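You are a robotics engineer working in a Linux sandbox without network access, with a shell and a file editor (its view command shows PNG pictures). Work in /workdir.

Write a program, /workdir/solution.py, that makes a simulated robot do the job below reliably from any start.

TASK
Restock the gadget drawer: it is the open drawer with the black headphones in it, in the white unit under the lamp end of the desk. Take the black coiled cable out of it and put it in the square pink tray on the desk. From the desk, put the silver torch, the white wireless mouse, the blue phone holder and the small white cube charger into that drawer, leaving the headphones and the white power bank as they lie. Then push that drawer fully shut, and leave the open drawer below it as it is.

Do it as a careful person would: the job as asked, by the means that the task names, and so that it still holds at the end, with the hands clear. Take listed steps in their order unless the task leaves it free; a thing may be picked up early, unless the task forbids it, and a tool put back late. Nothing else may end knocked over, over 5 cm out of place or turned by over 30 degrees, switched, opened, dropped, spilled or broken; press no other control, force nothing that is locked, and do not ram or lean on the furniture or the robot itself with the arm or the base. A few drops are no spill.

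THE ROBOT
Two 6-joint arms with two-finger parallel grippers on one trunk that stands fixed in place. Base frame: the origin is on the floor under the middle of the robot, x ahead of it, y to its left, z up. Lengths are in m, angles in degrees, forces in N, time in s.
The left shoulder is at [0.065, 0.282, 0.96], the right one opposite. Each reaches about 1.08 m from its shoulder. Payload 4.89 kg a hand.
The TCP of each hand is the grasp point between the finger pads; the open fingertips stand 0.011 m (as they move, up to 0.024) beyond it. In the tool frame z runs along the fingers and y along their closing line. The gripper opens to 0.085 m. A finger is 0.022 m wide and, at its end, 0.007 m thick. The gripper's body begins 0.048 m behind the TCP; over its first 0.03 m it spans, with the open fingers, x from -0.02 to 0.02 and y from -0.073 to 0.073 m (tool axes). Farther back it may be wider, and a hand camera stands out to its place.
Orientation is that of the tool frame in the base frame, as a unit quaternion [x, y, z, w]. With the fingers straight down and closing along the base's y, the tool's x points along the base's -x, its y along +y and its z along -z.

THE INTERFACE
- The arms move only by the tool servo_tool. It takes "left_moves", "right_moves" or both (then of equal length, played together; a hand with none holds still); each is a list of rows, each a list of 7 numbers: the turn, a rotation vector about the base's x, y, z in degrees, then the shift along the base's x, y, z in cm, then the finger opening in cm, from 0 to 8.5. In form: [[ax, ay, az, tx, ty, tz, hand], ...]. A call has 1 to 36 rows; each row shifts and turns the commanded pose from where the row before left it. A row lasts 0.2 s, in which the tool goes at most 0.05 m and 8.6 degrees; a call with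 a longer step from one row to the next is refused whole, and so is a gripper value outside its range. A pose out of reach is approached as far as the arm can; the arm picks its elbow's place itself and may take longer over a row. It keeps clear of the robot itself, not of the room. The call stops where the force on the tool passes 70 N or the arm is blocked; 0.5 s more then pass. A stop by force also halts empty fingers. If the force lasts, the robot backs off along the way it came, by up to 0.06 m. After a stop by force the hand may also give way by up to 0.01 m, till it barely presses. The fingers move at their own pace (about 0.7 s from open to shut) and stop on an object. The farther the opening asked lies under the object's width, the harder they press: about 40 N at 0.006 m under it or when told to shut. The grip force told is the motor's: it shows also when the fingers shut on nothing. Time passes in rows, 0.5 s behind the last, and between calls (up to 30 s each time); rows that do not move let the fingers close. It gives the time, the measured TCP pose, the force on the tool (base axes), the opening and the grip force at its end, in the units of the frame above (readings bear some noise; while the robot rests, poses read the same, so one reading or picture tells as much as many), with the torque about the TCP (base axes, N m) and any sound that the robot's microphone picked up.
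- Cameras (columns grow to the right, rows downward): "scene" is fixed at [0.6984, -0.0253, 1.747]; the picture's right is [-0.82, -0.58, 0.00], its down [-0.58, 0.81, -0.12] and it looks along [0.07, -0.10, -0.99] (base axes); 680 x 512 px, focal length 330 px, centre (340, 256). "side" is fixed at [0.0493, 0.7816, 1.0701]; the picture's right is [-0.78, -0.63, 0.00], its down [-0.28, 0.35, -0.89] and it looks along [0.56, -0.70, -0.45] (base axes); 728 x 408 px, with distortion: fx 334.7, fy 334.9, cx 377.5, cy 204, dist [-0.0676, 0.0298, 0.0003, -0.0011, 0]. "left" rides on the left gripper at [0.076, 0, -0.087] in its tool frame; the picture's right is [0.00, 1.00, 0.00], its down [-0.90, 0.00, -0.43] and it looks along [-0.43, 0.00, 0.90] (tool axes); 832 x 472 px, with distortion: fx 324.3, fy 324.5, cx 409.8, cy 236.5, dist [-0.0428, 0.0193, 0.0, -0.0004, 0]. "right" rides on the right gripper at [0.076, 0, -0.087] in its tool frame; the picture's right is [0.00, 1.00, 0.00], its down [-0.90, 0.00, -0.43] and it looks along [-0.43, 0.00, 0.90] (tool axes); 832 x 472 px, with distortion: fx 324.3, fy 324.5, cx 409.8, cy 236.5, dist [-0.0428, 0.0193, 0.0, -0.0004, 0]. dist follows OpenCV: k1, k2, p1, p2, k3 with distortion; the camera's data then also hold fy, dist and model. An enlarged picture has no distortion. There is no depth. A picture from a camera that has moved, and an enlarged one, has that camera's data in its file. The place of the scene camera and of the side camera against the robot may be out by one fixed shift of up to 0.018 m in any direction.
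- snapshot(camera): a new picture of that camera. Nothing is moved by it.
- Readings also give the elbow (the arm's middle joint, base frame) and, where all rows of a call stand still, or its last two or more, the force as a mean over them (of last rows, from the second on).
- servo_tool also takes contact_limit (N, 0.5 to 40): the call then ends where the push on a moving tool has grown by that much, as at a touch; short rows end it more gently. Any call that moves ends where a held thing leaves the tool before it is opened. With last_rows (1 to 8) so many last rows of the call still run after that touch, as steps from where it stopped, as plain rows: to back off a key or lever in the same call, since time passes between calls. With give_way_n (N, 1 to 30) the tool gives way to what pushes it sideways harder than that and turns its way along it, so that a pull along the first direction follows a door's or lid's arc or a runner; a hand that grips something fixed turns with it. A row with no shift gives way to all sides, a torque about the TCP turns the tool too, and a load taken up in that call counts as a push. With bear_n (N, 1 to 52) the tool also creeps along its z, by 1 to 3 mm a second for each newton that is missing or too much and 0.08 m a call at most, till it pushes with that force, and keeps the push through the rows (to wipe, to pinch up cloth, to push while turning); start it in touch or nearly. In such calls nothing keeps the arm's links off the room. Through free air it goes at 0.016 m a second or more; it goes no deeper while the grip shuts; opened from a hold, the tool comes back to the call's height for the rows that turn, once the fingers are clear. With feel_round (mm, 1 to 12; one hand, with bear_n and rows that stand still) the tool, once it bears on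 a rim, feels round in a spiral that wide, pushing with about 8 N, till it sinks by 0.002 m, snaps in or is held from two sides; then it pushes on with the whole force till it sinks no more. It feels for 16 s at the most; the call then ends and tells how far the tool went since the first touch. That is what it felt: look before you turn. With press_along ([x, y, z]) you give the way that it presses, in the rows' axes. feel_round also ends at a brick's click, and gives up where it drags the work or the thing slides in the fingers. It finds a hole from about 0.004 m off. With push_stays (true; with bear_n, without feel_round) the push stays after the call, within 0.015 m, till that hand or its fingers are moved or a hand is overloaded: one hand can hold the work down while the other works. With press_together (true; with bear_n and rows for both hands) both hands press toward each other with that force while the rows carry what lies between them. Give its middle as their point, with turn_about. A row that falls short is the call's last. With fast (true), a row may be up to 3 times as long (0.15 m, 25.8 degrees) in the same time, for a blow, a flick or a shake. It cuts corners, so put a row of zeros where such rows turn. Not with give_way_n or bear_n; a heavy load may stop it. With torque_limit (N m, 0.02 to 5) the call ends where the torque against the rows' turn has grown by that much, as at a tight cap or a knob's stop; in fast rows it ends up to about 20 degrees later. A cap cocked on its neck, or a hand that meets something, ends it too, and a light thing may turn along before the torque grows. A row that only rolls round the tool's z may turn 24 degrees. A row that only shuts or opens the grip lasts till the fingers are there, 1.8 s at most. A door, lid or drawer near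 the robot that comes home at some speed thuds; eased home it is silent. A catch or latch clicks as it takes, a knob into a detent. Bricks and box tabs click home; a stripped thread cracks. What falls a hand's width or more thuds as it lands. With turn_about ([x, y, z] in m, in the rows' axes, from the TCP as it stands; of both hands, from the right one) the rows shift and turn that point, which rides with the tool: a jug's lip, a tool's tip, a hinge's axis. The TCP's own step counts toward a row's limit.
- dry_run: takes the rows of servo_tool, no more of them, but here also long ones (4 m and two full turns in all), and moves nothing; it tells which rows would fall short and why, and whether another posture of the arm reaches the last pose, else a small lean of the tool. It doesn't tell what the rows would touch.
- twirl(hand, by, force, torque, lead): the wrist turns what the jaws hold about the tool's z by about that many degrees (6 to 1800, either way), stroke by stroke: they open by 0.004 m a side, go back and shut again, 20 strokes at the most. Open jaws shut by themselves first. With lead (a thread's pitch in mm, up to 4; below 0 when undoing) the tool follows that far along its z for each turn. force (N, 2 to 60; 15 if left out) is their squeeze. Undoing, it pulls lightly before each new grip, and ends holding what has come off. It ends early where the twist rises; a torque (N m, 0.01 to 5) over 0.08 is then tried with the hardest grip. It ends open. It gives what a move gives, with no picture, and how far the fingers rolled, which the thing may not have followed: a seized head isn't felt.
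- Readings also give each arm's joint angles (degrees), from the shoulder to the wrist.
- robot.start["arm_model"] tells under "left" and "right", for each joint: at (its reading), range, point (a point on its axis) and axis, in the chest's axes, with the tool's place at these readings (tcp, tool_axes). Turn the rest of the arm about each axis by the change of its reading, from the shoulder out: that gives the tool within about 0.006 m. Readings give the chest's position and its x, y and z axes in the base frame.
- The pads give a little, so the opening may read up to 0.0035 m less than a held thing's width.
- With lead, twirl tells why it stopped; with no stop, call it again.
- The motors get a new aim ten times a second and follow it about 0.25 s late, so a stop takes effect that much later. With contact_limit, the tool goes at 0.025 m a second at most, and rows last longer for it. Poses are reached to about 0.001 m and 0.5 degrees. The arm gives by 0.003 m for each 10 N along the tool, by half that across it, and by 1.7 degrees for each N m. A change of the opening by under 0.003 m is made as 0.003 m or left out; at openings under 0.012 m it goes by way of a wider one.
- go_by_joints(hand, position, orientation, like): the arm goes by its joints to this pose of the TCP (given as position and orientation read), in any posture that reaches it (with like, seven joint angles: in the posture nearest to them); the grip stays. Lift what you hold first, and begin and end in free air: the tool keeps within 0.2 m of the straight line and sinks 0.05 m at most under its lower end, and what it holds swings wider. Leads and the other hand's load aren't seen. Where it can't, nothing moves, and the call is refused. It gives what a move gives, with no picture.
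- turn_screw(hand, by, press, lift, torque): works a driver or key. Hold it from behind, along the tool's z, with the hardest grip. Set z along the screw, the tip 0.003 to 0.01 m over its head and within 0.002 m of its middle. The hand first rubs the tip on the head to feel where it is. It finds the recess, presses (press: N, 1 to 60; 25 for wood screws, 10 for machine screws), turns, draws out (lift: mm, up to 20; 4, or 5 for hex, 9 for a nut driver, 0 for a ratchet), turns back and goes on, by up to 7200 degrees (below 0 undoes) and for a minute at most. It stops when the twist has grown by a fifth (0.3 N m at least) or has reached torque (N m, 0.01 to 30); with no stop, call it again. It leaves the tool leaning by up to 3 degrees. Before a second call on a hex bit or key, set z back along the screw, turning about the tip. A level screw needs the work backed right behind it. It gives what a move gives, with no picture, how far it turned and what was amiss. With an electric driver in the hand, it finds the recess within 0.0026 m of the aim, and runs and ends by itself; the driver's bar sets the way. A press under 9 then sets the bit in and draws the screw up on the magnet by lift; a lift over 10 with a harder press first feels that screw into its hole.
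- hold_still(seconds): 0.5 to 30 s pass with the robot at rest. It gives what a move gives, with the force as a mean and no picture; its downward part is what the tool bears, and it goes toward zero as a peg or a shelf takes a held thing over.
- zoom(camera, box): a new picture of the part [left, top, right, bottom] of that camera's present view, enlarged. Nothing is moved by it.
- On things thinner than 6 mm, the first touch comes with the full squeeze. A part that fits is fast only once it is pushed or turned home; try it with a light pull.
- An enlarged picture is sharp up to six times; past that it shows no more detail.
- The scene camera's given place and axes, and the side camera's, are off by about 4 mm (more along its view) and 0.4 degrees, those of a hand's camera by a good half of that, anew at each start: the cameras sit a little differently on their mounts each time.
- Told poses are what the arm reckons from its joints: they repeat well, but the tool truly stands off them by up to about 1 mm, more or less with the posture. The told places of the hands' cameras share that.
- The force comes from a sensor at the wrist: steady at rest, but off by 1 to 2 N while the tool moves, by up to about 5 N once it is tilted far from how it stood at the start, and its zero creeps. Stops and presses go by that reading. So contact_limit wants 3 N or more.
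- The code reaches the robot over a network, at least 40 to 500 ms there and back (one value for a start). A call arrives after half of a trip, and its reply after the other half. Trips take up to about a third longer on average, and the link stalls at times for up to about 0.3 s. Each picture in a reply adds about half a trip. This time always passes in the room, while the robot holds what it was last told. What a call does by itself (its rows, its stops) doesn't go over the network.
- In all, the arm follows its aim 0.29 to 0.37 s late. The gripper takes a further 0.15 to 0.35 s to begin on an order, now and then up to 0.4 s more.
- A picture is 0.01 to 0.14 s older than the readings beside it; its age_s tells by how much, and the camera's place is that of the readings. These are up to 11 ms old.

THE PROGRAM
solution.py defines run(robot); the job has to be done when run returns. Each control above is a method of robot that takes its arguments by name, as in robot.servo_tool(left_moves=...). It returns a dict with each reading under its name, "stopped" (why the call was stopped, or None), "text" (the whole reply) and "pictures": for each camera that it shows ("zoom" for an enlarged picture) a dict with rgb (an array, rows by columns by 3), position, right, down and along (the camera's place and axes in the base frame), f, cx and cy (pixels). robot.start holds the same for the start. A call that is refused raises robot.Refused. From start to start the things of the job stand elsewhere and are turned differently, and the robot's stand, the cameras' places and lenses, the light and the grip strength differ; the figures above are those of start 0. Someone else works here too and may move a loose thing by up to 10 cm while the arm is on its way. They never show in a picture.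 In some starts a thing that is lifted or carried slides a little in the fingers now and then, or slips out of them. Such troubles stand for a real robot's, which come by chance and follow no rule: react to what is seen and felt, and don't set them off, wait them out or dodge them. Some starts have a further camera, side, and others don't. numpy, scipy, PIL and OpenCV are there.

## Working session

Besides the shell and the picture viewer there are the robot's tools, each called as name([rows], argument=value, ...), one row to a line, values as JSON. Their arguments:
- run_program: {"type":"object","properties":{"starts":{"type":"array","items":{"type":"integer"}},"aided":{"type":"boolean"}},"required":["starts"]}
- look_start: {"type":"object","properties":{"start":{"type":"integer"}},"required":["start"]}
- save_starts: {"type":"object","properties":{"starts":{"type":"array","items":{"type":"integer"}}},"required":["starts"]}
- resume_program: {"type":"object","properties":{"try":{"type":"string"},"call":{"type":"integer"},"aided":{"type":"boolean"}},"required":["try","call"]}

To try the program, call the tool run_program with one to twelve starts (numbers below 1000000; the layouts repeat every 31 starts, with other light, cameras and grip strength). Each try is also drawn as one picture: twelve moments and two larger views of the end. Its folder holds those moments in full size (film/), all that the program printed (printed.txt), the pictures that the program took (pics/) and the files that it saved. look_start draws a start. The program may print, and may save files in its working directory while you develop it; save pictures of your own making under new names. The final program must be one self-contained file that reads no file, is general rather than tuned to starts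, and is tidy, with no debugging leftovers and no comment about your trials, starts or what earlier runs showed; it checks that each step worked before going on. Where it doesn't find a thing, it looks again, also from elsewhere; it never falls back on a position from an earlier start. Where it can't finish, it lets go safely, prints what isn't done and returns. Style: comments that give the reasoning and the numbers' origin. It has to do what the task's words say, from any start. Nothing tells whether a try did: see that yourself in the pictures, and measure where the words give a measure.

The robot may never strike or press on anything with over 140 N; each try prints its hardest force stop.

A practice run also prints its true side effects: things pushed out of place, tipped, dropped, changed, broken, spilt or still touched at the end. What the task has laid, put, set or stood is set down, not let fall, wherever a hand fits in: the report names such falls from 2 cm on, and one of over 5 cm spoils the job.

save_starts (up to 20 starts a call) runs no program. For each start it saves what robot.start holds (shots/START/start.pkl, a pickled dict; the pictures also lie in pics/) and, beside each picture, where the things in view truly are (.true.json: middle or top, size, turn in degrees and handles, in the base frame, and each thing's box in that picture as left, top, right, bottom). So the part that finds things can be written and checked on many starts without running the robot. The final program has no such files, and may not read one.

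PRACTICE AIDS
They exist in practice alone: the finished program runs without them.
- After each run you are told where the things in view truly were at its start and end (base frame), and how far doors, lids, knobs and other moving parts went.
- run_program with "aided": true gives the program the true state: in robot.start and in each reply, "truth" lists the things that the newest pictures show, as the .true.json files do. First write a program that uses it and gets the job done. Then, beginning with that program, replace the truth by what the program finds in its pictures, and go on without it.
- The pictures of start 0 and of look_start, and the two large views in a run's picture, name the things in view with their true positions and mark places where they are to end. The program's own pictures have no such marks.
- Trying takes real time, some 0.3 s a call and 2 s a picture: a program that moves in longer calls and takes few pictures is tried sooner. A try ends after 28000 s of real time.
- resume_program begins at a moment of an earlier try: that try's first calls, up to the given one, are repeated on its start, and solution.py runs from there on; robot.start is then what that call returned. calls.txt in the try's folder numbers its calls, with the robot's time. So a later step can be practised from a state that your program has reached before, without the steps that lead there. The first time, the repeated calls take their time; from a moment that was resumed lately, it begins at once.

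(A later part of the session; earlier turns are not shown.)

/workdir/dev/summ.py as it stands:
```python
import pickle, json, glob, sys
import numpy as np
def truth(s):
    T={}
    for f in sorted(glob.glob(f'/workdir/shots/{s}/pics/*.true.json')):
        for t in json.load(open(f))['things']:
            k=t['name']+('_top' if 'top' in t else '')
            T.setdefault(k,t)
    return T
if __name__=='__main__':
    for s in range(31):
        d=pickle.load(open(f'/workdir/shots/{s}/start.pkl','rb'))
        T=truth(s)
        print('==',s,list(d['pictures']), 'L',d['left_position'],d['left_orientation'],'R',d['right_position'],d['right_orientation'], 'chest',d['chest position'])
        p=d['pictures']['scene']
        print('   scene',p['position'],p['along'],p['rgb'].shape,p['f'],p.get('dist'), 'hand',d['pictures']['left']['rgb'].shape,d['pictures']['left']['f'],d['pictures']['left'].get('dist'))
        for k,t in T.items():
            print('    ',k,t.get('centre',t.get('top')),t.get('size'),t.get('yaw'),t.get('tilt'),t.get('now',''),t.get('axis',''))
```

```bash
cd /workdir && cat > dev/summ2.py <<'E'
import sys; sys.path.insert(0,'dev')
from summ import *
for s in range(31):
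    d=pickle.load(open(f'/workdir/shots/{s}/start.pkl','rb'))
    T=truth(s)
    dr=T['left unit middle drawer']['centre']
    o=np.array([dr[0]-0.608,dr[1]-0.25])
    def f(k):
        if k not in T: return '      --       '
        c=np.array(T[k]['centre'][:2])-o
        return f"{c[0]:.3f},{c[1]:+.3f},{T[k]['yaw']:+4.0f}"
    print(f"{s:2d} o={o.round(3)} {len(d['pictures'])} n={T['left unit middle drawer']['now']} cab",f('coiled cable'),'tor',f('torch'),'mou',f('white wireless mouse'),'hol',f('blue phone holder'),'chg',f('small white charger'),'tray',f('pink tray'), T['left unit middle drawer']['axis'][1])
names=set()
for s in range(31): names|=set(truth(s))
print(names)
for s in range(31):
    d=pickle.load(open(f'/workdir/shots/{s}/start.pkl','rb'))
    p=d['pictures']['scene']; l=d['pictures']['left']
    print(s,np.round(d['left_position'],2),np.round(d['right_position'],2),p['position'].round(2),p['along'].round(2),p['f'],p['rgb'].shape[:2],l['f'],l['rgb'].shape[:2])
E
python3 dev/summ2.py
```

```text
 0 o=[0. 0.] 4 n=0.41 cab 0.413,+0.305,-104 tor 0.834,-0.460, +18 mou 0.976,-0.226,+101 hol 0.863,+0.039,  +4 chg 0.949,+0.114,+153 tray 0.875,-0.070, -90 0.0
 1 o=[ 0.   -0.05] 4 n=0.41 cab 0.431,+0.267, -11 tor 0.797,-0.329,+150 mou 0.791,-0.206,+174 hol 0.779,+0.087,-169 chg 0.764,-0.046,+179 tray 0.875,-0.070, -90 0.0
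 2 o=[-0.1  0. ] 4 n=0.41 cab 0.519,+0.314,-140 tor 0.818,-0.430,-156 mou 0.815,-0.200, -90 hol 0.795,+0.041, -95 chg 0.998,-0.019, +24 tray 0.875,-0.070, -90 0.0
 3 o=[-0.05  0.05] 4 n=0.41 cab 0.530,+0.340,+152 tor 0.816,-0.285,+104 mou 0.957,-0.391, -74 hol 0.783,+0.073,+131 chg 0.990,-0.096, +51 tray 0.875,-0.070, -90 0.0
 4 o=[0. 0.] 4 n=0.41 cab 0.521,+0.337, -91 tor 0.899,-0.464,+129 mou 0.793,-0.297, +75 hol 0.811,+0.105,-123 chg 0.947,+0.064,-171 tray 0.875,-0.070, -90 0.0
 5 o=[-0.05 -0.05] 4 n=0.41 cab 0.468,+0.329,  +5 tor 0.874,-0.388, -38 mou 0.815,-0.200, -90 hol 0.792,+0.046,-151 chg 0.918,+0.053,+166 tray 0.875,-0.070, -90 0.0
 6 o=[-0.05  0.05] 4 n=0.41 cab 0.517,+0.307, +42 tor 0.984,-0.243, -96 mou 0.815,-0.200, -90 hol 0.830,+0.091,  +4 chg 1.006,+0.045,  -2 tray 0.875,-0.070, -90 0.0
 7 o=[0. 0.] 4 n=0.41 cab 0.462,+0.308, -99 tor 0.878,-0.368,+140 mou 0.815,-0.200, -90 hol 0.863,+0.093,+109 chg 0.757,-0.024, -23 tray 0.875,-0.070, -90 0.0
 8 o=[-0.05  0.  ] 4 n=0.41 cab 0.485,+0.343, -29 tor 0.807,-0.493,+151 mou 0.931,-0.320,+144 hol 0.838,+0.054, +87 chg 0.908,+0.120, +89 tray 0.875,-0.070, -90 0.0
 9 o=[ 0.   -0.05] 4 n=0.41 cab 0.491,+0.324,-108 tor 0.857,-0.428,-118 mou 0.899,-0.266, +34 hol 0.877,+0.110,-178 chg 0.995,-0.098,-105 tray 0.875,-0.070, -90 0.0
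10 o=[0.   0.05] 4 n=0.41 cab 0.497,+0.286,-113 tor 0.875,-0.426,+152 mou 0.782,-0.307,+171 hol 0.889,+0.107, -12 chg 0.764,-0.067,-127 tray       --        0.0
11 o=[0. 0.] 4 n=0.41 cab 0.423,+0.296,-134 tor 0.852,-0.404, -64 mou 0.907,-0.248,+160 hol 0.778,+0.097,-159 chg 0.859,+0.112, +48 tray 0.875,-0.070, -90 0.0
12 o=[-0.05 -0.05] 4 n=0.41 cab 0.424,+0.289,-139 tor 0.806,-0.515,-129 mou 0.828,-0.328, +21 hol 0.840,+0.099,+109 chg 0.979,+0.106,+163 tray 0.875,-0.070, -90 0.0
13 o=[0.05 0.05] 4 n=0.41 cab 0.412,+0.337, -91 tor 0.877,-0.476, +93 mou 0.844,-0.306, +36 hol 0.877,+0.066, +47 chg 0.939,+0.266, -75 tray       --        0.0
14 o=[-0.05  0.05] 4 n=0.41 cab 0.513,+0.317, +32 tor 0.887,-0.514, -33 mou 0.832,-0.238, +67 hol 0.869,+0.107, -41 chg 0.762,+0.212,-126 tray 0.875,-0.070, -90 0.0
15 o=[-0.05 -0.05] 4 n=0.41 cab 0.474,+0.345,-147 tor 0.848,-0.243, +35 mou 0.772,-0.404, +80 hol 0.802,+0.073, +20 chg 0.763,-0.017,+106 tray 0.875,-0.070, -90 0.0
16 o=[0.   0.05] 4 n=0.41 cab 0.500,+0.289, -38 tor 0.941,-0.277, -49 mou 0.791,-0.235, -43 hol 0.761,+0.036, +86 chg 0.837,+0.074, -23 tray 0.875,-0.070, -90 0.0
17 o=[0. 0.] 4 n=0.41 cab 0.419,+0.317,-153 tor 0.879,-0.472, -30 mou 0.778,-0.235, +75 hol 0.786,+0.085, -10 chg 0.948,+0.116, -97 tray 0.875,-0.070, -90 0.0
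18 o=[ 0.   -0.05] 4 n=0.41 cab 0.470,+0.330, -40 tor 0.946,-0.332, +67 mou 0.789,-0.343,+147 hol 0.779,+0.054, +57 chg 0.930,+0.097,+136 tray 0.875,-0.070, -90 0.0
19 o=[0.   0.05] 4 n=0.41 cab 0.441,+0.275, +25 tor 0.840,-0.495,+169 mou 0.815,-0.200, -90 hol 0.859,+0.061, +90 chg 0.934,+0.043,-157 tray 0.875,-0.070, -90 0.0
20 o=[-0.05  0.  ] 4 n=0.41 cab 0.532,+0.295,+125 tor 0.915,-0.530, -33 mou 0.788,-0.221, -82 hol 0.776,+0.097,+167 chg 0.873,+0.095, -29 tray 0.875,-0.070, -90 0.0
21 o=[ 0.   -0.05] 4 n=0.41 cab 0.485,+0.313, -68 tor 0.902,-0.487, +22 mou 0.890,-0.293,-119 hol 0.765,+0.045, -45 chg 0.999,+0.039,-155 tray 0.875,-0.070, -90 0.0
22 o=[0. 0.] 4 n=0.41 cab 0.479,+0.346,-160 tor 0.830,-0.413,-111 mou 0.787,-0.236,+109 hol 0.782,+0.051, -41 chg 0.986,-0.100,-106 tray 0.875,-0.070, -90 0.0
23 o=[-0.05  0.05] 4 n=0.41 cab 0.467,+0.308, +62 tor 0.861,-0.454,  -5 mou 0.815,-0.200, -90 hol 0.841,+0.098, +16 chg 0.958,+0.081,-158 tray 0.875,-0.070, -90 0.0
24 o=[-0.05  0.05] 4 n=0.41 cab 0.492,+0.326, +64 tor 0.871,-0.384,+105 mou 0.935,-0.199, -10 hol 0.775,+0.067, +72 chg 0.879,+0.098,-150 tray 0.875,-0.070, -90 0.0
25 o=[0.   0.05] 4 n=0.41 cab 0.410,+0.331, +29 tor 0.922,-0.264, -65 mou 0.771,-0.205, +96 hol 0.989,+0.061, +39 chg 0.881,+0.116, +61 tray 0.875,-0.070, -90 0.0
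26 o=[-0.05 -0.05] 4 n=0.41 cab 0.437,+0.278,+166 tor 0.881,-0.366,-129 mou 0.815,-0.200, -90 hol 0.969,+0.085, +75 chg 0.758,+0.110,+149 tray 0.875,-0.070, -90 0.0
27 o=[0. 0.] 4 n=0.41 cab 0.518,+0.321, -96 tor 0.810,-0.386, -18 mou 0.848,-0.221, -51 hol 0.992,+0.067, -69 chg 0.813,+0.080, -72 tray       --        0.0
28 o=[ 0.   -0.05] 4 n=0.41 cab 0.481,+0.316,-180 tor 0.864,-0.400,+112 mou 0.815,-0.200, -90 hol 0.790,+0.047,-136 chg 0.951,+0.080, +61 tray 0.875,-0.070, -90 0.0
29 o=[0. 0.] 4 n=0.41 cab 0.465,+0.293, -94 tor 0.960,-0.418, -89 mou 0.797,-0.279, -97 hol 0.861,+0.040, +90 chg 0.963,+0.114,-161 tray 0.875,-0.070, -90 0.0
30 o=[0. 0.] 4 n=0.41 cab 0.549,+0.288, +96 tor 0.809,-0.371,+172 mou 0.897,-0.264,-140 hol 0.812,+0.045, -64 chg 0.989,-0.151,-149 tray 0.875,-0.070, -90 0.0
{'white wireless mouse', 'pink tray', 'coiled cable', 'wireless mouse scroll wheel', 'torch', 'marker pen', 'water bottle', 'rechargeable battery', 'blue phone holder', 'inside of the left unit middle drawer_top', 'lid', 'small white charger', 'mug', 'pink tray_top', 'sticky notes', 'left unit middle drawer'}
0 [0.71 0.31 0.99] [ 0.61 -0.15  1.02] [ 0.7  -0.03  1.75] [ 0.07 -0.1  -0.99] 330.0 (512, 680) 324.3 (472, 832)
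1 [0.53 0.19 1.02] [ 0.58 -0.19  1.06] [0.61 0.3  1.64] [ 0.07 -0.39 -0.92] 405.1 (512, 680) 324.3 (472, 832)
2 [0.56 0.32 0.99] [ 0.54 -0.15  1.  ] [-0.05  0.7   1.2 ] [ 0.55 -0.66 -0.51] 471.5 (512, 680) 324.3 (472, 832)
3 [0.5  0.39 1.04] [ 0.55 -0.08  0.98] [0.74 0.07 1.75] [-0.08 -0.03 -1.  ] 525.0 (512, 680) 324.3 (472, 832)
4 [0.71 0.32 0.99] [ 0.7  -0.2   0.98] [ 0.75 -0.27  1.75] [ 0.04  0.14 -0.99] 450.7 (512, 680) 324.3 (472, 832)
5 [0.56 0.21 0.95] [ 0.66 -0.28  1.02] [-0.08 -1.06  1.48] [ 0.55  0.66 -0.51] 703.4 (512, 680) 324.3 (472, 832)
6 [0.61 0.43 0.99] [ 0.61 -0.08  0.99] [ 0.09 -0.65  1.21] [ 0.55  0.69 -0.47] 566.9 (512, 680) 324.3 (472, 832)
7 [0.51 0.32 1.06] [ 0.55 -0.21  0.96] [0.08 0.11 1.97] [ 0.39 -0.1  -0.91] 557.4 (512, 680) 324.3 (472, 832)
8 [0.68 0.4  0.96] [ 0.57 -0.17  0.96] [ 0.03 -0.16  2.02] [ 0.46  0.06 -0.89] 703.4 (512, 680) 324.3 (472, 832)
9 [0.64 0.31 0.96] [ 0.62 -0.26  0.96] [0.38 0.23 1.68] [ 0.32 -0.27 -0.91] 340.3 (512, 680) 324.3 (472, 832)
10 [0.56 0.37 1.04] [ 0.54 -0.14  1.03] [0.42 0.11 2.08] [ 0.15 -0.13 -0.98] 534.4 (512, 680) 324.3 (472, 832)
11 [0.63 0.44 1.01] [ 0.56 -0.22  0.96] [-0.1   1.19  0.9 ] [ 0.51 -0.83 -0.24] 571.9 (512, 680) 324.3 (472, 832)
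12 [0.64 0.37 1.04] [ 0.66 -0.2   1.03] [ 0.9  -0.08  1.71] [-0.26 -0.04 -0.97] 402.3 (512, 680) 324.3 (472, 832)
13 [0.66 0.43 0.97] [ 0.55 -0.13  1.03] [0.39 0.29 1.69] [ 0.43 -0.13 -0.89] 283.1 (512, 680) 324.3 (472, 832)
14 [0.61 0.35 1.04] [ 0.55 -0.08  1.04] [0.2  0.25 2.06] [ 0.34 -0.19 -0.92] 555.1 (512, 680) 324.3 (472, 832)
15 [0.56 0.33 0.99] [ 0.66 -0.28  1.02] [0.32 0.18 1.68] [ 0.29 -0.17 -0.94] 384.9 (512, 680) 324.3 (472, 832)
16 [0.59 0.42 1.05] [ 0.59 -0.16  0.99] [0.11 0.21 1.96] [ 0.44 -0.13 -0.89] 606.1 (512, 680) 324.3 (472, 832)
17 [0.51 0.34 0.96] [ 0.55 -0.11  1.03] [ 0.68 -0.11  1.76] [-0.05 -0.02 -1.  ] 385.7 (512, 680) 324.3 (472, 832)
18 [0.68 0.32 0.97] [ 0.66 -0.25  1.04] [-0.09 -0.79  1.65] [ 0.61  0.48 -0.64] 703.4 (512, 680) 324.3 (472, 832)
19 [0.6  0.32 1.06] [ 0.55 -0.1   1.02] [ 0.19 -0.15  2.05] [ 0.35  0.06 -0.94] 647.0 (512, 680) 324.3 (472, 832)
20 [0.53 0.28 0.97] [ 0.6  -0.13  1.  ] [ 0.76 -0.01  1.79] [-0.11 -0.18 -0.98] 493.1 (512, 680) 324.3 (472, 832)
21 [0.7  0.38 1.05] [ 0.59 -0.24  1.02] [0.31 0.18 1.68] [ 0.42 -0.14 -0.9 ] 342.0 (512, 680) 324.3 (472, 832)
22 [0.6  0.3  0.97] [ 0.66 -0.21  1.06] [ 0.2  -0.8   1.34] [ 0.48  0.72 -0.5 ] 570.5 (512, 680) 324.3 (472, 832)
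23 [0.54 0.43 1.01] [ 0.69 -0.19  0.97] [0.11 0.82 1.21] [ 0.46 -0.69 -0.56] 425.9 (512, 680) 324.3 (472, 832)
24 [0.57 0.35 1.  ] [ 0.54 -0.15  1.05] [0.28 0.19 1.7 ] [ 0.33 -0.12 -0.93] 401.1 (512, 680) 324.3 (472, 832)
25 [0.7  0.39 1.04] [ 0.59 -0.09  1.04] [0.29 0.26 1.64] [ 0.42 -0.21 -0.88] 426.8 (512, 680) 324.3 (472, 832)
26 [0.68 0.36 1.05] [ 0.69 -0.27  1.  ] [ 0.62 -0.    1.72] [ 0.1  -0.11 -0.99] 354.5 (512, 680) 324.3 (472, 832)
27 [0.58 0.36 0.99] [ 0.53 -0.17  1.06] [0.19 0.32 1.98] [ 0.34 -0.24 -0.91] 530.8 (512, 680) 324.3 (472, 832)
28 [0.52 0.31 0.99] [ 0.59 -0.25  1.  ] [0.9  0.02 1.7 ] [-0.23 -0.12 -0.97] 475.8 (512, 680) 324.3 (472, 832)
29 [0.57 0.27 0.96] [ 0.7  -0.25  1.02] [0.37 0.12 1.72] [ 0.36 -0.08 -0.93] 352.4 (512, 680) 324.3 (472, 832)
30 [0.5  0.32 1.02] [ 0.59 -0.26  0.97] [0.31 0.16 1.67] [ 0.37 -0.17 -0.91] 417.9 (512, 680) 324.3 (472, 832)
```

```bash
cd /workdir && cat > dev/mont.py <<'E'
import sys, cv2, numpy as np
def mont(files,out,cols,w=None,labels=None):
    ims=[cv2.imread(f) if isinstance(f,str) else f for f in files]
    if w is None: w=ims[0].shape[1]
    ims=[cv2.resize(i,(w,int(i.shape[0]*w/i.shape[1])),interpolation=cv2.INTER_AREA if w<i.shape[1] else cv2.INTER_CUBIC) for i in ims]
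    h=max(i.shape[0] for i in ims)
    rows=(len(ims)+cols-1)//cols
    M=np.zeros((rows*h,cols*w,3),np.uint8)
    for k,i in enumerate(ims):
        i=i.copy()
        if labels: cv2.putText(i,str(labels[k]),(4,16),0,0.5,(0,0,255),2)
        M[k//cols*h:k//cols*h+i.shape[0],k%cols*w:k%cols*w+w]=i
    cv2.imwrite(out,M)
if __name__=='__main__':
    mont(sys.argv[4:],sys.argv[1],int(sys.argv[2]),int(sys.argv[3]))
E
mkdir -p v; python3 dev/mont.py v/a.png 3 600 shots/{0,1,2,3,4,5,6,7,8}/pics/000_scene.png;  python3 dev/mont.py v/b.png 2 832 shots/{1,2,3,5}/pics/000_{right,left}.png
```

```text
(no output)
```

View /workdir/v/a.png

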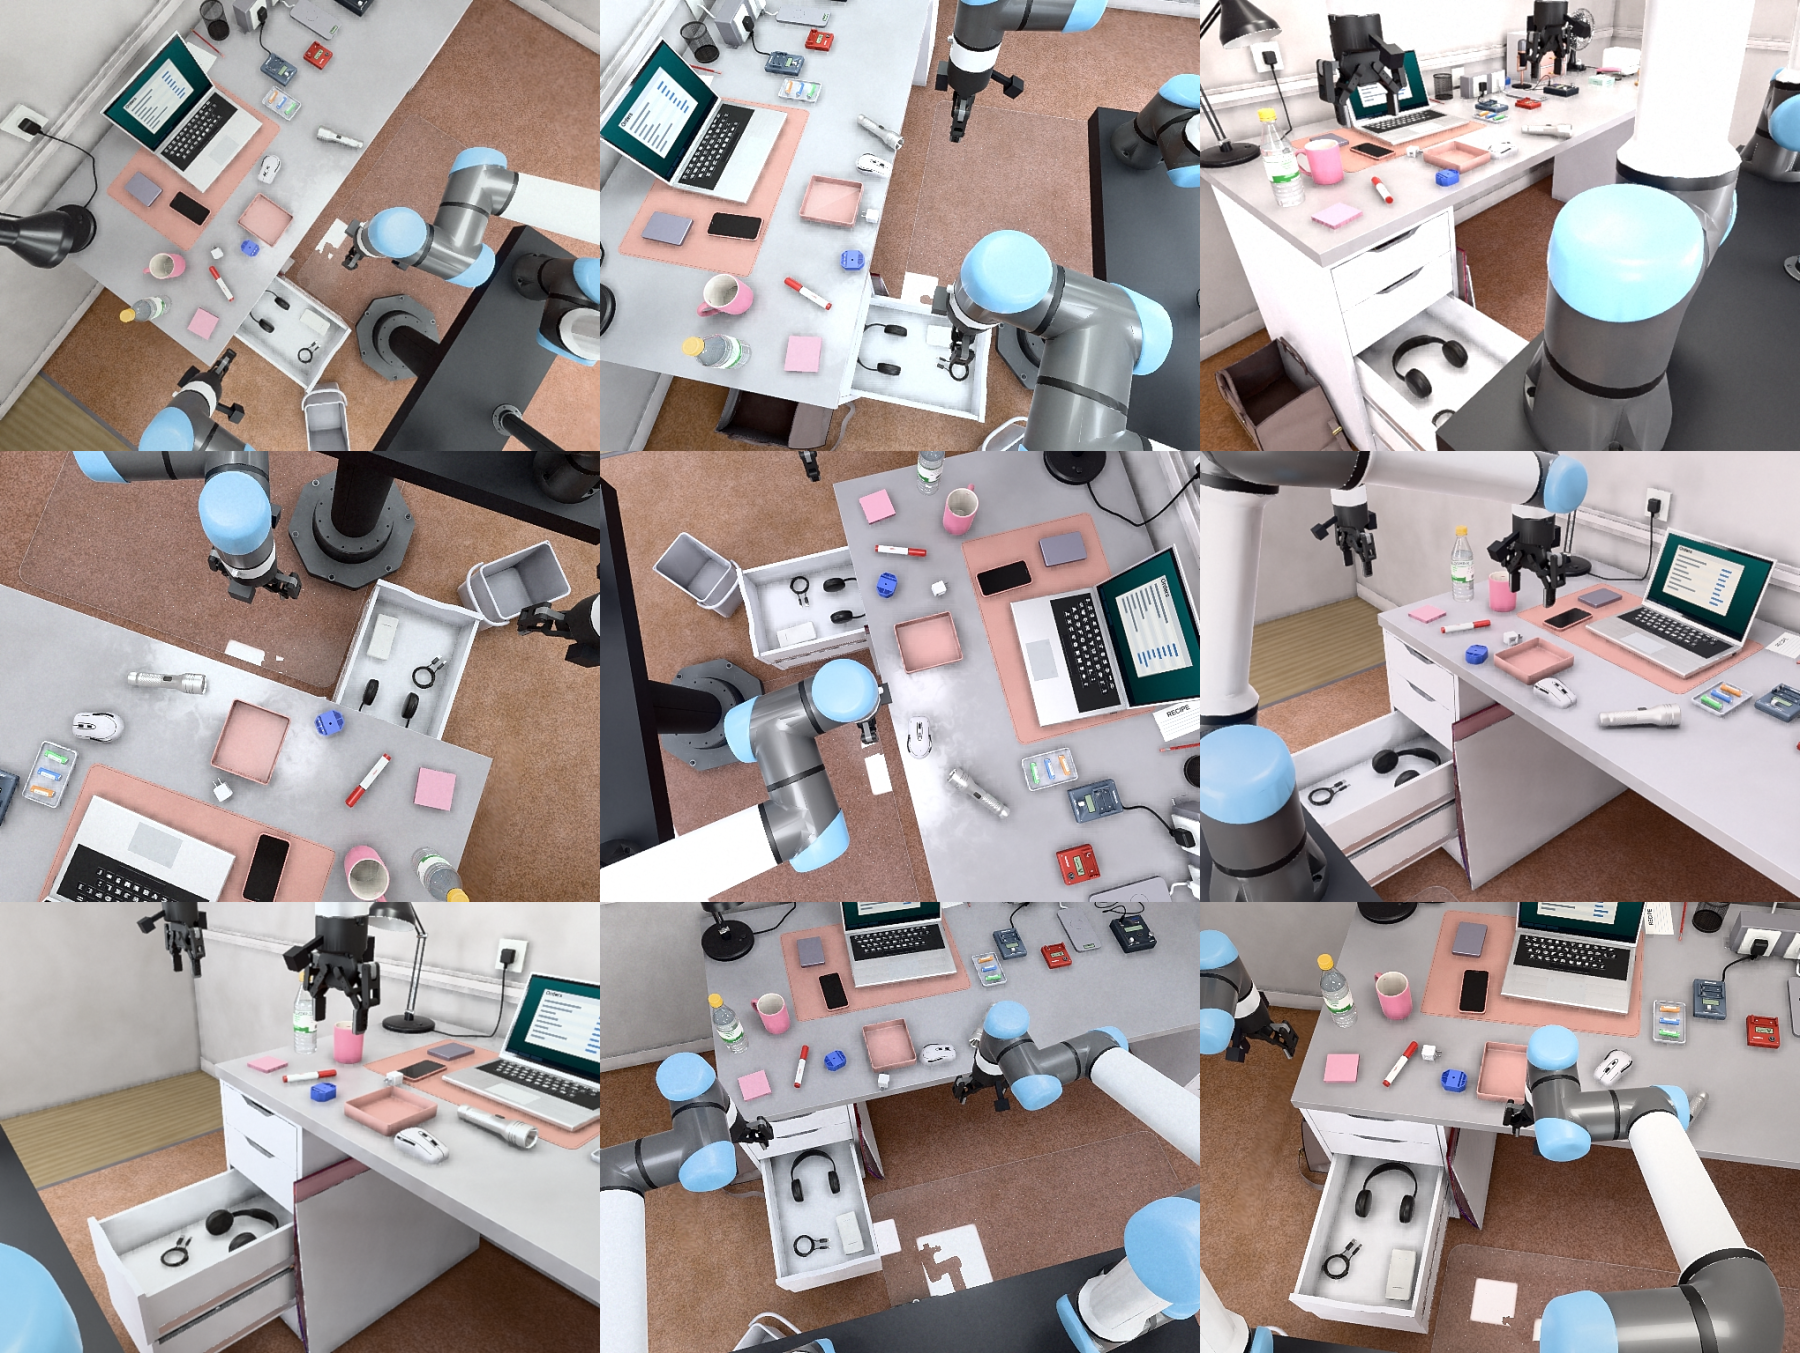

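View /workdir/v/b.png

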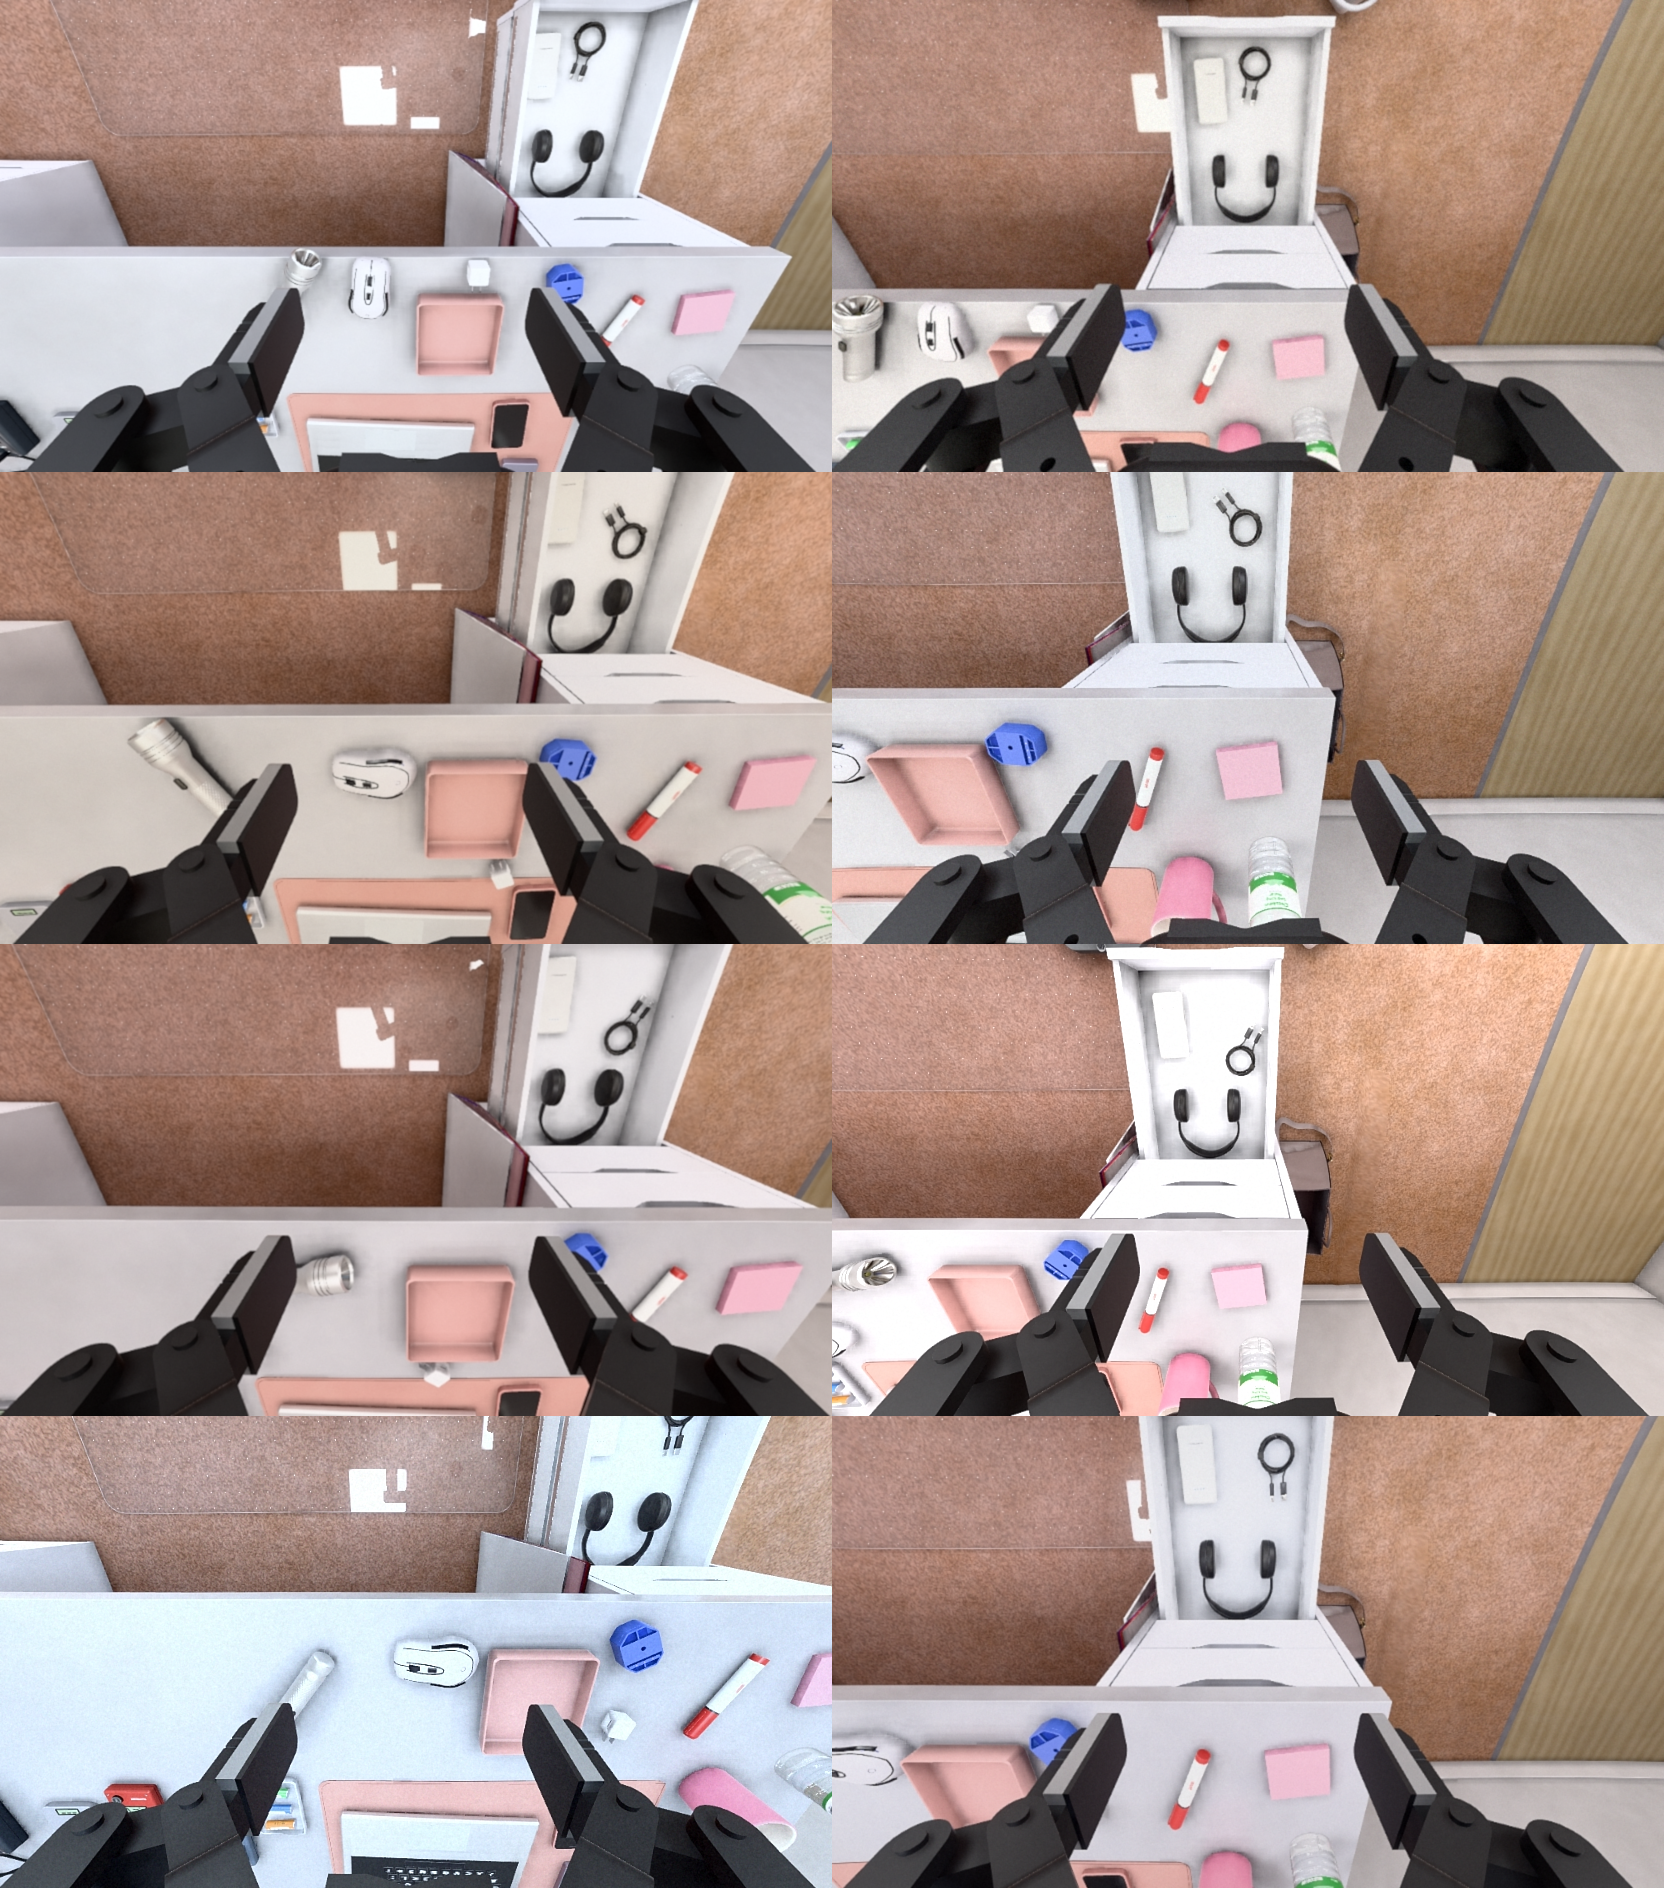

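```bash
cd /workdir && cat > dev/base_explore.py <<'E'
import numpy as np, cv2, time, pickle
from scipy.spatial.transform import Rotation as Rot
DOWN=np.diag([-1.,1.,-1.])
def ori(yaw=0,pitch=0,roll=0):
    # pitch>0: fingers point forward (away from the camera side)
    return Rot.from_euler('z',yaw,degrees=True).as_matrix()@Rot.from_euler('y',-pitch,degrees=True).as_matrix()@Rot.from_euler('x',roll,degrees=True).as_matrix()@DOWN
class B:
    def __init__(s,robot):
        s.r=robot; s.st=robot.start; s.g={'left':8.5,'right':8.5}
    def pose(s,h):
        return np.array(s.st[h+'_position']),Rot.from_quat(s.st[h+'_orientation']).as_matrix()
    def go(s,h,p,R=None,g=None,step=0.045,**kw):
        p0,R0=s.pose(h)
        if R is None: R=R0
        if g is not None: s.g[h]=g
        d=np.array(p)-p0; w=Rot.from_matrix(R@R0.T).as_rotvec(degrees=True)
        n=max(1,int(np.ceil(max(np.linalg.norm(d)/step,np.linalg.norm(w)/8))))
        rows=[[*map(float,w/n),*map(float,d*100/n),s.g[h]]]*n
        while rows:
            t=time.time()
            s.st=s.r.servo_tool(**{h+'_moves':rows[:36]},**kw); rows=rows[36:]
            print(h,'go',np.round(p,3),'->',s.st[h+'_position'],s.st['stopped'],'clock',s.st['clock'],list(s.st.get('pictures',{})),'real',round(time.time()-t,2),'q',s.st[h+'_joint angles'])
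        return s.st
    def snap(s,c,name):
        r=s.r.snapshot(camera=c); pickle.dump(r,open(name+'.pkl','wb')); return r['pictures'][c]
def proj(c,P):
    d=np.array(P)-c['position']; x=d@c['right']/(d@c['along']); y=d@c['down']/(d@c['along'])
    k=c.get('dist',[0]*5); r2=x*x+y*y; m=1+k[0]*r2+k[1]*r2*r2
    return c['cx']+c['f']*x*m, c['cy']+c['f']*y*m
E
cat dev/base_explore.py > solution.py; cat >> solution.py <<'E'
def run(robot):
    b=B(robot)
    print(dir(robot))
    T={t['name']:t for t in robot.start['truth']['things'] if 'centre' in t} if isinstance(robot.start['truth'],dict) else {t['name']:t for t in robot.start['truth'] if 'centre' in t}
    print(list(T))
    r=b.go('left',[0.55,0.25,0.85],ori(0))
    print(r['text']); print([k for k in r])
    b.snap('left','drawer_hi')
    b.go('left',[0.55,0.25,0.60],ori(0))
    c=b.snap('left','drawer_lo')
    def zoom(cam,c,name,rad):
        u,v=proj(c,T[name]['centre']); 
        r=robot.zoom(camera=cam,box=[int(u-rad*1.3),int(v-rad),int(u+rad*1.3),int(v+rad)])
        print(r['text'],{k:(v if k!='rgb' else v.shape) for k,v in r['pictures']['zoom'].items()})
    b.go('left',[0.47,0.29,0.50],ori(0))
    c=b.snap('left','drawer_cable')
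    zoom('left',c,'coiled cable',70)
    b.go('left',[0.55,0.25,0.90],ori(0))
    b.go('left',[0.86,0.08,0.87],ori(0))
    c=b.snap('left','hold')
    zoom('left',c,'blue phone holder',55)
    zoom('left',c,'small white charger',45)
    b.go('left',[0.55,0.30,0.95],ori(0))
    b.go('right',[0.83,-0.46,0.88],ori(0))
    c=b.snap('right','torch')
    zoom('right',c,'torch',130)
    b.go('right',[0.93,-0.23,0.88],ori(0))
    c=b.snap('right','mouse')
    zoom('right',c,'white wireless mouse',70)
    print(robot.dry_run(right_moves=[[0,0,0,10,0,0,8.5],[0,0,0,10,0,0,8.5]])['text'])
E
```

```text
(no output)
```

run_program(starts=[0], aided=true)

```text
start 0: the program ran to its end; ended at 19 s after 20 calls; force stops 0; side effects: none; picture: runs/003_start0/film.png
truly, at the start (base frame, m): coiled cable middle [0.413, 0.305, 0.294], turned -104.0 degrees; pink tray top [0.875, -0.07, 0.737], turned -90.0 degrees; torch middle [0.834, -0.46, 0.756], turned 18.0 degrees; inside of the left unit middle drawer top [0.625, 0.25, 0.287], turned -90.0 degrees; white wireless mouse middle [0.976, -0.226, 0.751], turned 101.0 degrees; blue phone holder middle [0.863, 0.039, 0.745], turned 4.0 degrees; small white charger middle [0.949, 0.114, 0.747], turned 153.0 degrees; left unit middle drawer middle [0.608, 0.25, 0.331], slid to 0.41 (shut 0.0, open 0.42); sticky notes middle [0.84, 0.33, 0.739], turned -82.0 degrees; lid middle [0.99, 0.36, 0.944], turned -90.0 degrees; marker pen middle [0.87, 0.19, 0.743], turned -20.0 degrees; water bottle middle [0.99, 0.36, 0.84], turned -90.0 degrees; pink tray middle [0.875, -0.07, 0.749], turned -90.0 degrees; mug middle [1.05, 0.25, 0.781], turned 50.0 degrees
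truly, at the end (base frame, m): coiled cable middle [0.413, 0.305, 0.294], turned -104.0 degrees; pink tray top [0.875, -0.07, 0.737], turned -90.0 degrees; torch middle [0.834, -0.46, 0.756], turned 18.0 degrees; inside of the left unit middle drawer top [0.625, 0.25, 0.287], turned -90.0 degrees; white wireless mouse middle [0.976, -0.226, 0.751], turned 101.0 degrees; blue phone holder middle [0.863, 0.039, 0.745], turned 4.0 degrees; small white charger middle [0.949, 0.114, 0.747], turned 153.0 degrees; left unit middle drawer middle [0.608, 0.25, 0.331], slid to 0.41 (shut 0.0, open 0.42); wireless mouse scroll wheel middle [0.971, -0.2, 0.756], turned to 0.0 degrees (shut 0.0, open 360.0); pink tray middle [0.875, -0.07, 0.749], turned -90.0 degrees; rechargeable battery middle [1.047, -0.45, 0.745], turned -94.0 degrees; rechargeable battery middle [1.085, -0.45, 0.745], turned -90.0 degrees; battery dish middle [1.085, -0.45, 0.74], turned -90.0 degrees; laptop middle [1.213, -0.188, 0.744], turned -93.0 degrees; rechargeable battery middle [1.123, -0.45, 0.745], turned -86.0 degrees; pink desk mat middle [1.215, -0.1, 0.735], turned -90.0 degrees
truly, parts that move: left unit middle drawer slides from 0 (shut) to 420 (open) mm: 410 at the start, 410 to 410 on the way, 410 at the end; left unit second drawer slides from 0 (shut) to 420 (open) mm: 401.3 at the start, 401.3 to 401.3 on the way, 401.3 at the end; waste bin bail turns from 0 (shut) to 120 (open) degrees: -0 at the start, -0 to -0 on the way, -0 at the end; wireless mouse scroll wheel turns from 0 (shut) to 360 (open) degrees: 0 at the start, 0 to 0 on the way, 0 at the end
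[0.47 0.29 0.5 ] -> [0.4698, 0.2897, 0.4998] None clock 5.1 [] real 1.05 q [-0.6, 67.2, 0.0, 125.1, 192.3, 89.9, -0.6]
3.31 times; it has an f, cx and cy of its own {'position': array([0.3935, 0.2902, 0.5858]), 'right': array([ 9.0e-04,  1.0e+00, -1.1e-03]), 'down': array([ 9.024e-01, -3.000e-04,  4.308e-01]), 'along': array([ 0.4308, -0.0015, -0.9024]), 'f': 1072.3, 'cx': 357.6, 'cy': 667.0, 'age_s': 0.021, 'rgb': (474, 832, 3)}
left go [0.55 0.25 0.9 ] -> [0.5492, 0.25, 0.8995] None clock 8.0 [] real 1.93 q [4.2, 11.7, 0.0, 115.1, 126.8, 90.0, 4.2]
left go [0.86 0.08 0.87] -> [0.8601, 0.0793, 0.8704] None clock 10.2 [] real 1.64 q [14.2, 61.0, 0.0, 36.8, 97.6, 90.0, 14.1]
4.27 times; it has an f, cx and cy of its own {'position': array([0.7846, 0.0805, 0.956 ]), 'right': array([1.1e-03, 1.0e+00, 6.0e-04]), 'down': array([ 0.9036, -0.0013,  0.4284]), 'along': array([ 4.284e-01,  2.000e-04, -9.036e-01]), 'f': 1385.2, 'cx': 671.4, 'cy': 359.6, 'age_s': 0.029, 'rgb': (474, 832, 3)}
5.20 times; it has an f, cx and cy of its own {'position': array([0.7844, 0.0807, 0.9567]), 'right': array([ 1.2e-03,  1.0e+00, -4.0e-04]), 'down': array([ 0.903 , -0.001 ,  0.4297]), 'along': array([ 4.297e-01, -9.000e-04, -9.030e-01]), 'f': 1687.1, 'cx': 191.3, 'cy': -148.4, 'age_s': 0.029, 'rgb': (474, 832, 3)}
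left go [0.55 0.3  0.95] -> [0.5502, 0.301, 0.949] None clock 13.9 [] real 2.29 q [-1.7, 5.9, 0.0, 113.4, 119.5, 90.1, -1.8]
right go [ 0.83 -0.46  0.88] -> [0.8305, -0.4608, 0.8805] None clock 16.6 [] real 1.83 q [-13.1, 44.0, 0.0, 67.3, 111.2, 89.9, -13.0]
1.79 times; it has an f, cx and cy of its own {'position': array([ 0.7539, -0.4605,  0.9668]), 'right': array([8.0e-04, 1.0e+00, 1.2e-03]), 'down': array([ 0.9035, -0.0013,  0.4285]), 'along': array([ 4.285e-01,  8.000e-04, -9.035e-01]), 'f': 581.5, 'cx': 415.3, 'cy': 285.4, 'age_s': 0.014, 'rgb': (474, 832, 3)}
right go [ 0.93 -0.23  0.88] -> [0.9297, -0.2277, 0.8792] None clock 18.7 [] real 1.32 q [3.8, 66.3, 0.0, 25.0, 91.2, 90.1, 3.9]
3.36 times; it has an f, cx and cy of its own {'position': array([ 0.8535, -0.2277,  0.9661]), 'right': array([ 3.0e-04,  1.0e+00, -1.1e-03]), 'down': array([9.033e-01, 2.000e-04, 4.291e-01]), 'along': array([ 0.4291, -0.0012, -0.9033]), 'f': 1090.8, 'cx': 411.7, 'cy': 156.9, 'age_s': 0.03, 'rgb': (474, 832, 3)}
right hand would fall short: row 1, 2 (row 1: joint 3 at its end (1 is at the shoulder); short by 0.077 m and 0.0 degrees; no clear posture reaches the last pose from here)
```

```bash
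cd /workdir && ls runs/003_start0 runs/003_start0/pics; head -c 3000 runs/003_start0/printed.txt; cat runs/003_start0/calls.txt | cut -c1-150; cd runs/003_start0/pics; python3 ../../../dev/mont.py /workdir/v/a.png 2 832 $(ls *.png | grep -v '^000')
```

```text
runs/003_start0:
calls.txt
drawer_cable.pkl
drawer_hi.pkl
drawer_lo.pkl
film
film.png
hold.pkl
mouse.pkl
pics
printed.txt
solution.py
torch.pkl

runs/003_start0/pics:
000_left.json
000_left.png
000_right.json
000_right.png
000_scene.json
000_scene.png
000_side.json
000_side.png
002_left.json
002_left.png
004_left.json
004_left.png
007_left.json
007_left.png
008_zoom.json
008_zoom.png
012_left.json
012_left.png
013_zoom.json
013_zoom.png
014_zoom.json
014_zoom.png
018_right.json
018_right.png
019_zoom.json
019_zoom.png
021_right.json
021_right.png
022_zoom.json
022_zoom.png
['Refused', '__class__', '__copy__', '__deepcopy__', '__delattr__', '__dict__', '__dir__', '__doc__', '__eq__', '__firstlineno__', '__format__', '__ge__', '__getattr__', '__getattribute__', '__getstate__', '__gt__', '__hash__', '__init__', '__init_subclass__', '__le__', '__lt__', '__module__', '__ne__', '__new__', '__reduce__', '__reduce_ex__', '__repr__', '__setattr__', '__sizeof__', '__static_attributes__', '__str__', '__subclasshook__', '__weakref__', '_answer', '_n', 'start']
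['coiled cable', 'torch', 'white wireless mouse', 'blue phone holder', 'small white charger', 'left unit middle drawer', 'sticky notes', 'lid', 'marker pen', 'water bottle', 'pink tray', 'mug']
left go [0.55 0.25 0.85] -> [0.5506, 0.2502, 0.8506] None clock 1.7 [] real 1.3 q [4.2, 16.6, 0.0, 117.9, 134.6, 90.1, 4.1]
clock: 1.7
left_position: [0.5506, 0.2502, 0.8506]
left_orientation: [0.0, 1.0, 0.0, 0.001]
left_force: [-0.2, 0.6, -0.2]
left_wrist_torque: [-0.08, -0.02, 0.02]
left_gripper_width: 0.0853
left_gripper_force: 0.1
left_joint angles: [4.2, 16.6, 0.0, 117.9, 134.6, 90.1, 4.1]
left_elbow: [0.1809, 0.404, 1.3671]
right_position: [0.6052, -0.1467, 1.0221]
right_orientation: [0.0, 1.0, 0.0, -0.001]
right_force: [0.0, 0.0, 0.0]
right_wrist_torque: [0.0, 0.01, 0.01]
right_gripper_width: 0.0853
right_gripper_force: 0.0
right_joint angles: [13.9, 16.0, 0.0, 89.4, 105.4, 90.0, 13.9]
right_elbow: [0.1722, -0.3851, 1.368]
left joints allow a turn about the tool's z of: [180.0, -170.0]
chest position: [-0.0002, 0.0001, 0.96]
chest axes: [[1.0, 0.0001, 0.0], [-0.0001, 1.0, -0.0001], [0.0, 0.0001, 1.0]]
['stopped', 'text', 'clock', 'left_position', 'left_orientation', 'left_force', 'left_wrist_torque', 'left_gripper_width', 'left_gripper_force', 'left_joint angles', 'left_elbow', 'right_position', 'right_orientation', 'right_force', 'right_wrist_torque', 'right_gripper_width', 'right_gripper_force', 'right_joint angles', 'right_elbow', "left joints allow a turn about the tool's z of", 'chest position', 'chest axes', 'truth', 'pictures']
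left go [0.55 0.25 0.6 ] -> [0.55, 0.2504, 0.5998] None clock 3.7 [] real 1.39 q [4.1, 51.0, 0.0, 118.5, 169.4, 90.0, 4.1]
left go [0.47 0.29 0.5 ] -> [0.4698, 0.2897, 0.4998] None clock 5.1 [] real 1.05 q [-0.6, 67.2, 0.0, 125.1, 192.3, 89.9, -0.6]
3.31 times; it has an f, cx and cy of its own {'position': array([0.3935, 0.2902, 0.5858]), 'right': array([ 9.0e-04,  1.0e+00, -1.1e-03]), 'down': array([ 9.024e-01, -3.000e-04,  4.308e-01]), 'along': array([ 0.4308, -0.0015, -0.9024]), 'f': 1072.3, 'cx': 357.6, 'cy': 667.0, 'age_s': 0.021, 'rgb': (474, 832, 3)}
left go [0.55 0.25 0.9 ] -> [0.5492, 0.25, 0.8995] None clock 8.0 [] real 1.93 q [4.2, 11.7, 0.0, 115.1, 126.8, 90.0, 4.2]
left go [0.86 0.08 0.87] -> [0.8601, 0.0793, 0.8704] None clock 10.2 [] real 1.64 q [14.2, 61.0, 0.0, 36.8, 97.6, 90.0, 14.1]
4.27 times; it has an f, cx and cy of its own {'position': array([0.7846, 0.0805, 0.956 ]), 'right': array([1.1e-03, 1.0e+00, 6.0e-04]), 'down'1 1.7 s servo_tool
2 1.8 s snapshot
3 3.7 s servo_tool
4 3.8 s snapshot
5 5.1 s servo_tool
6 5.1 s snapshot
7 5.2 s zoom
8 8.0 s servo_tool
9 10.2 s servo_tool
10 10.3 s snapshot
11 10.4 s zoom
12 10.5 s zoom
13 13.9 s servo_tool
14 16.6 s servo_tool
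15 16.6 s snapshot
16 16.8 s zoom
17 18.7 s servo_tool
18 18.7 s snapshot
19 18.8 s zoom
20 18.9 s dry_run
```

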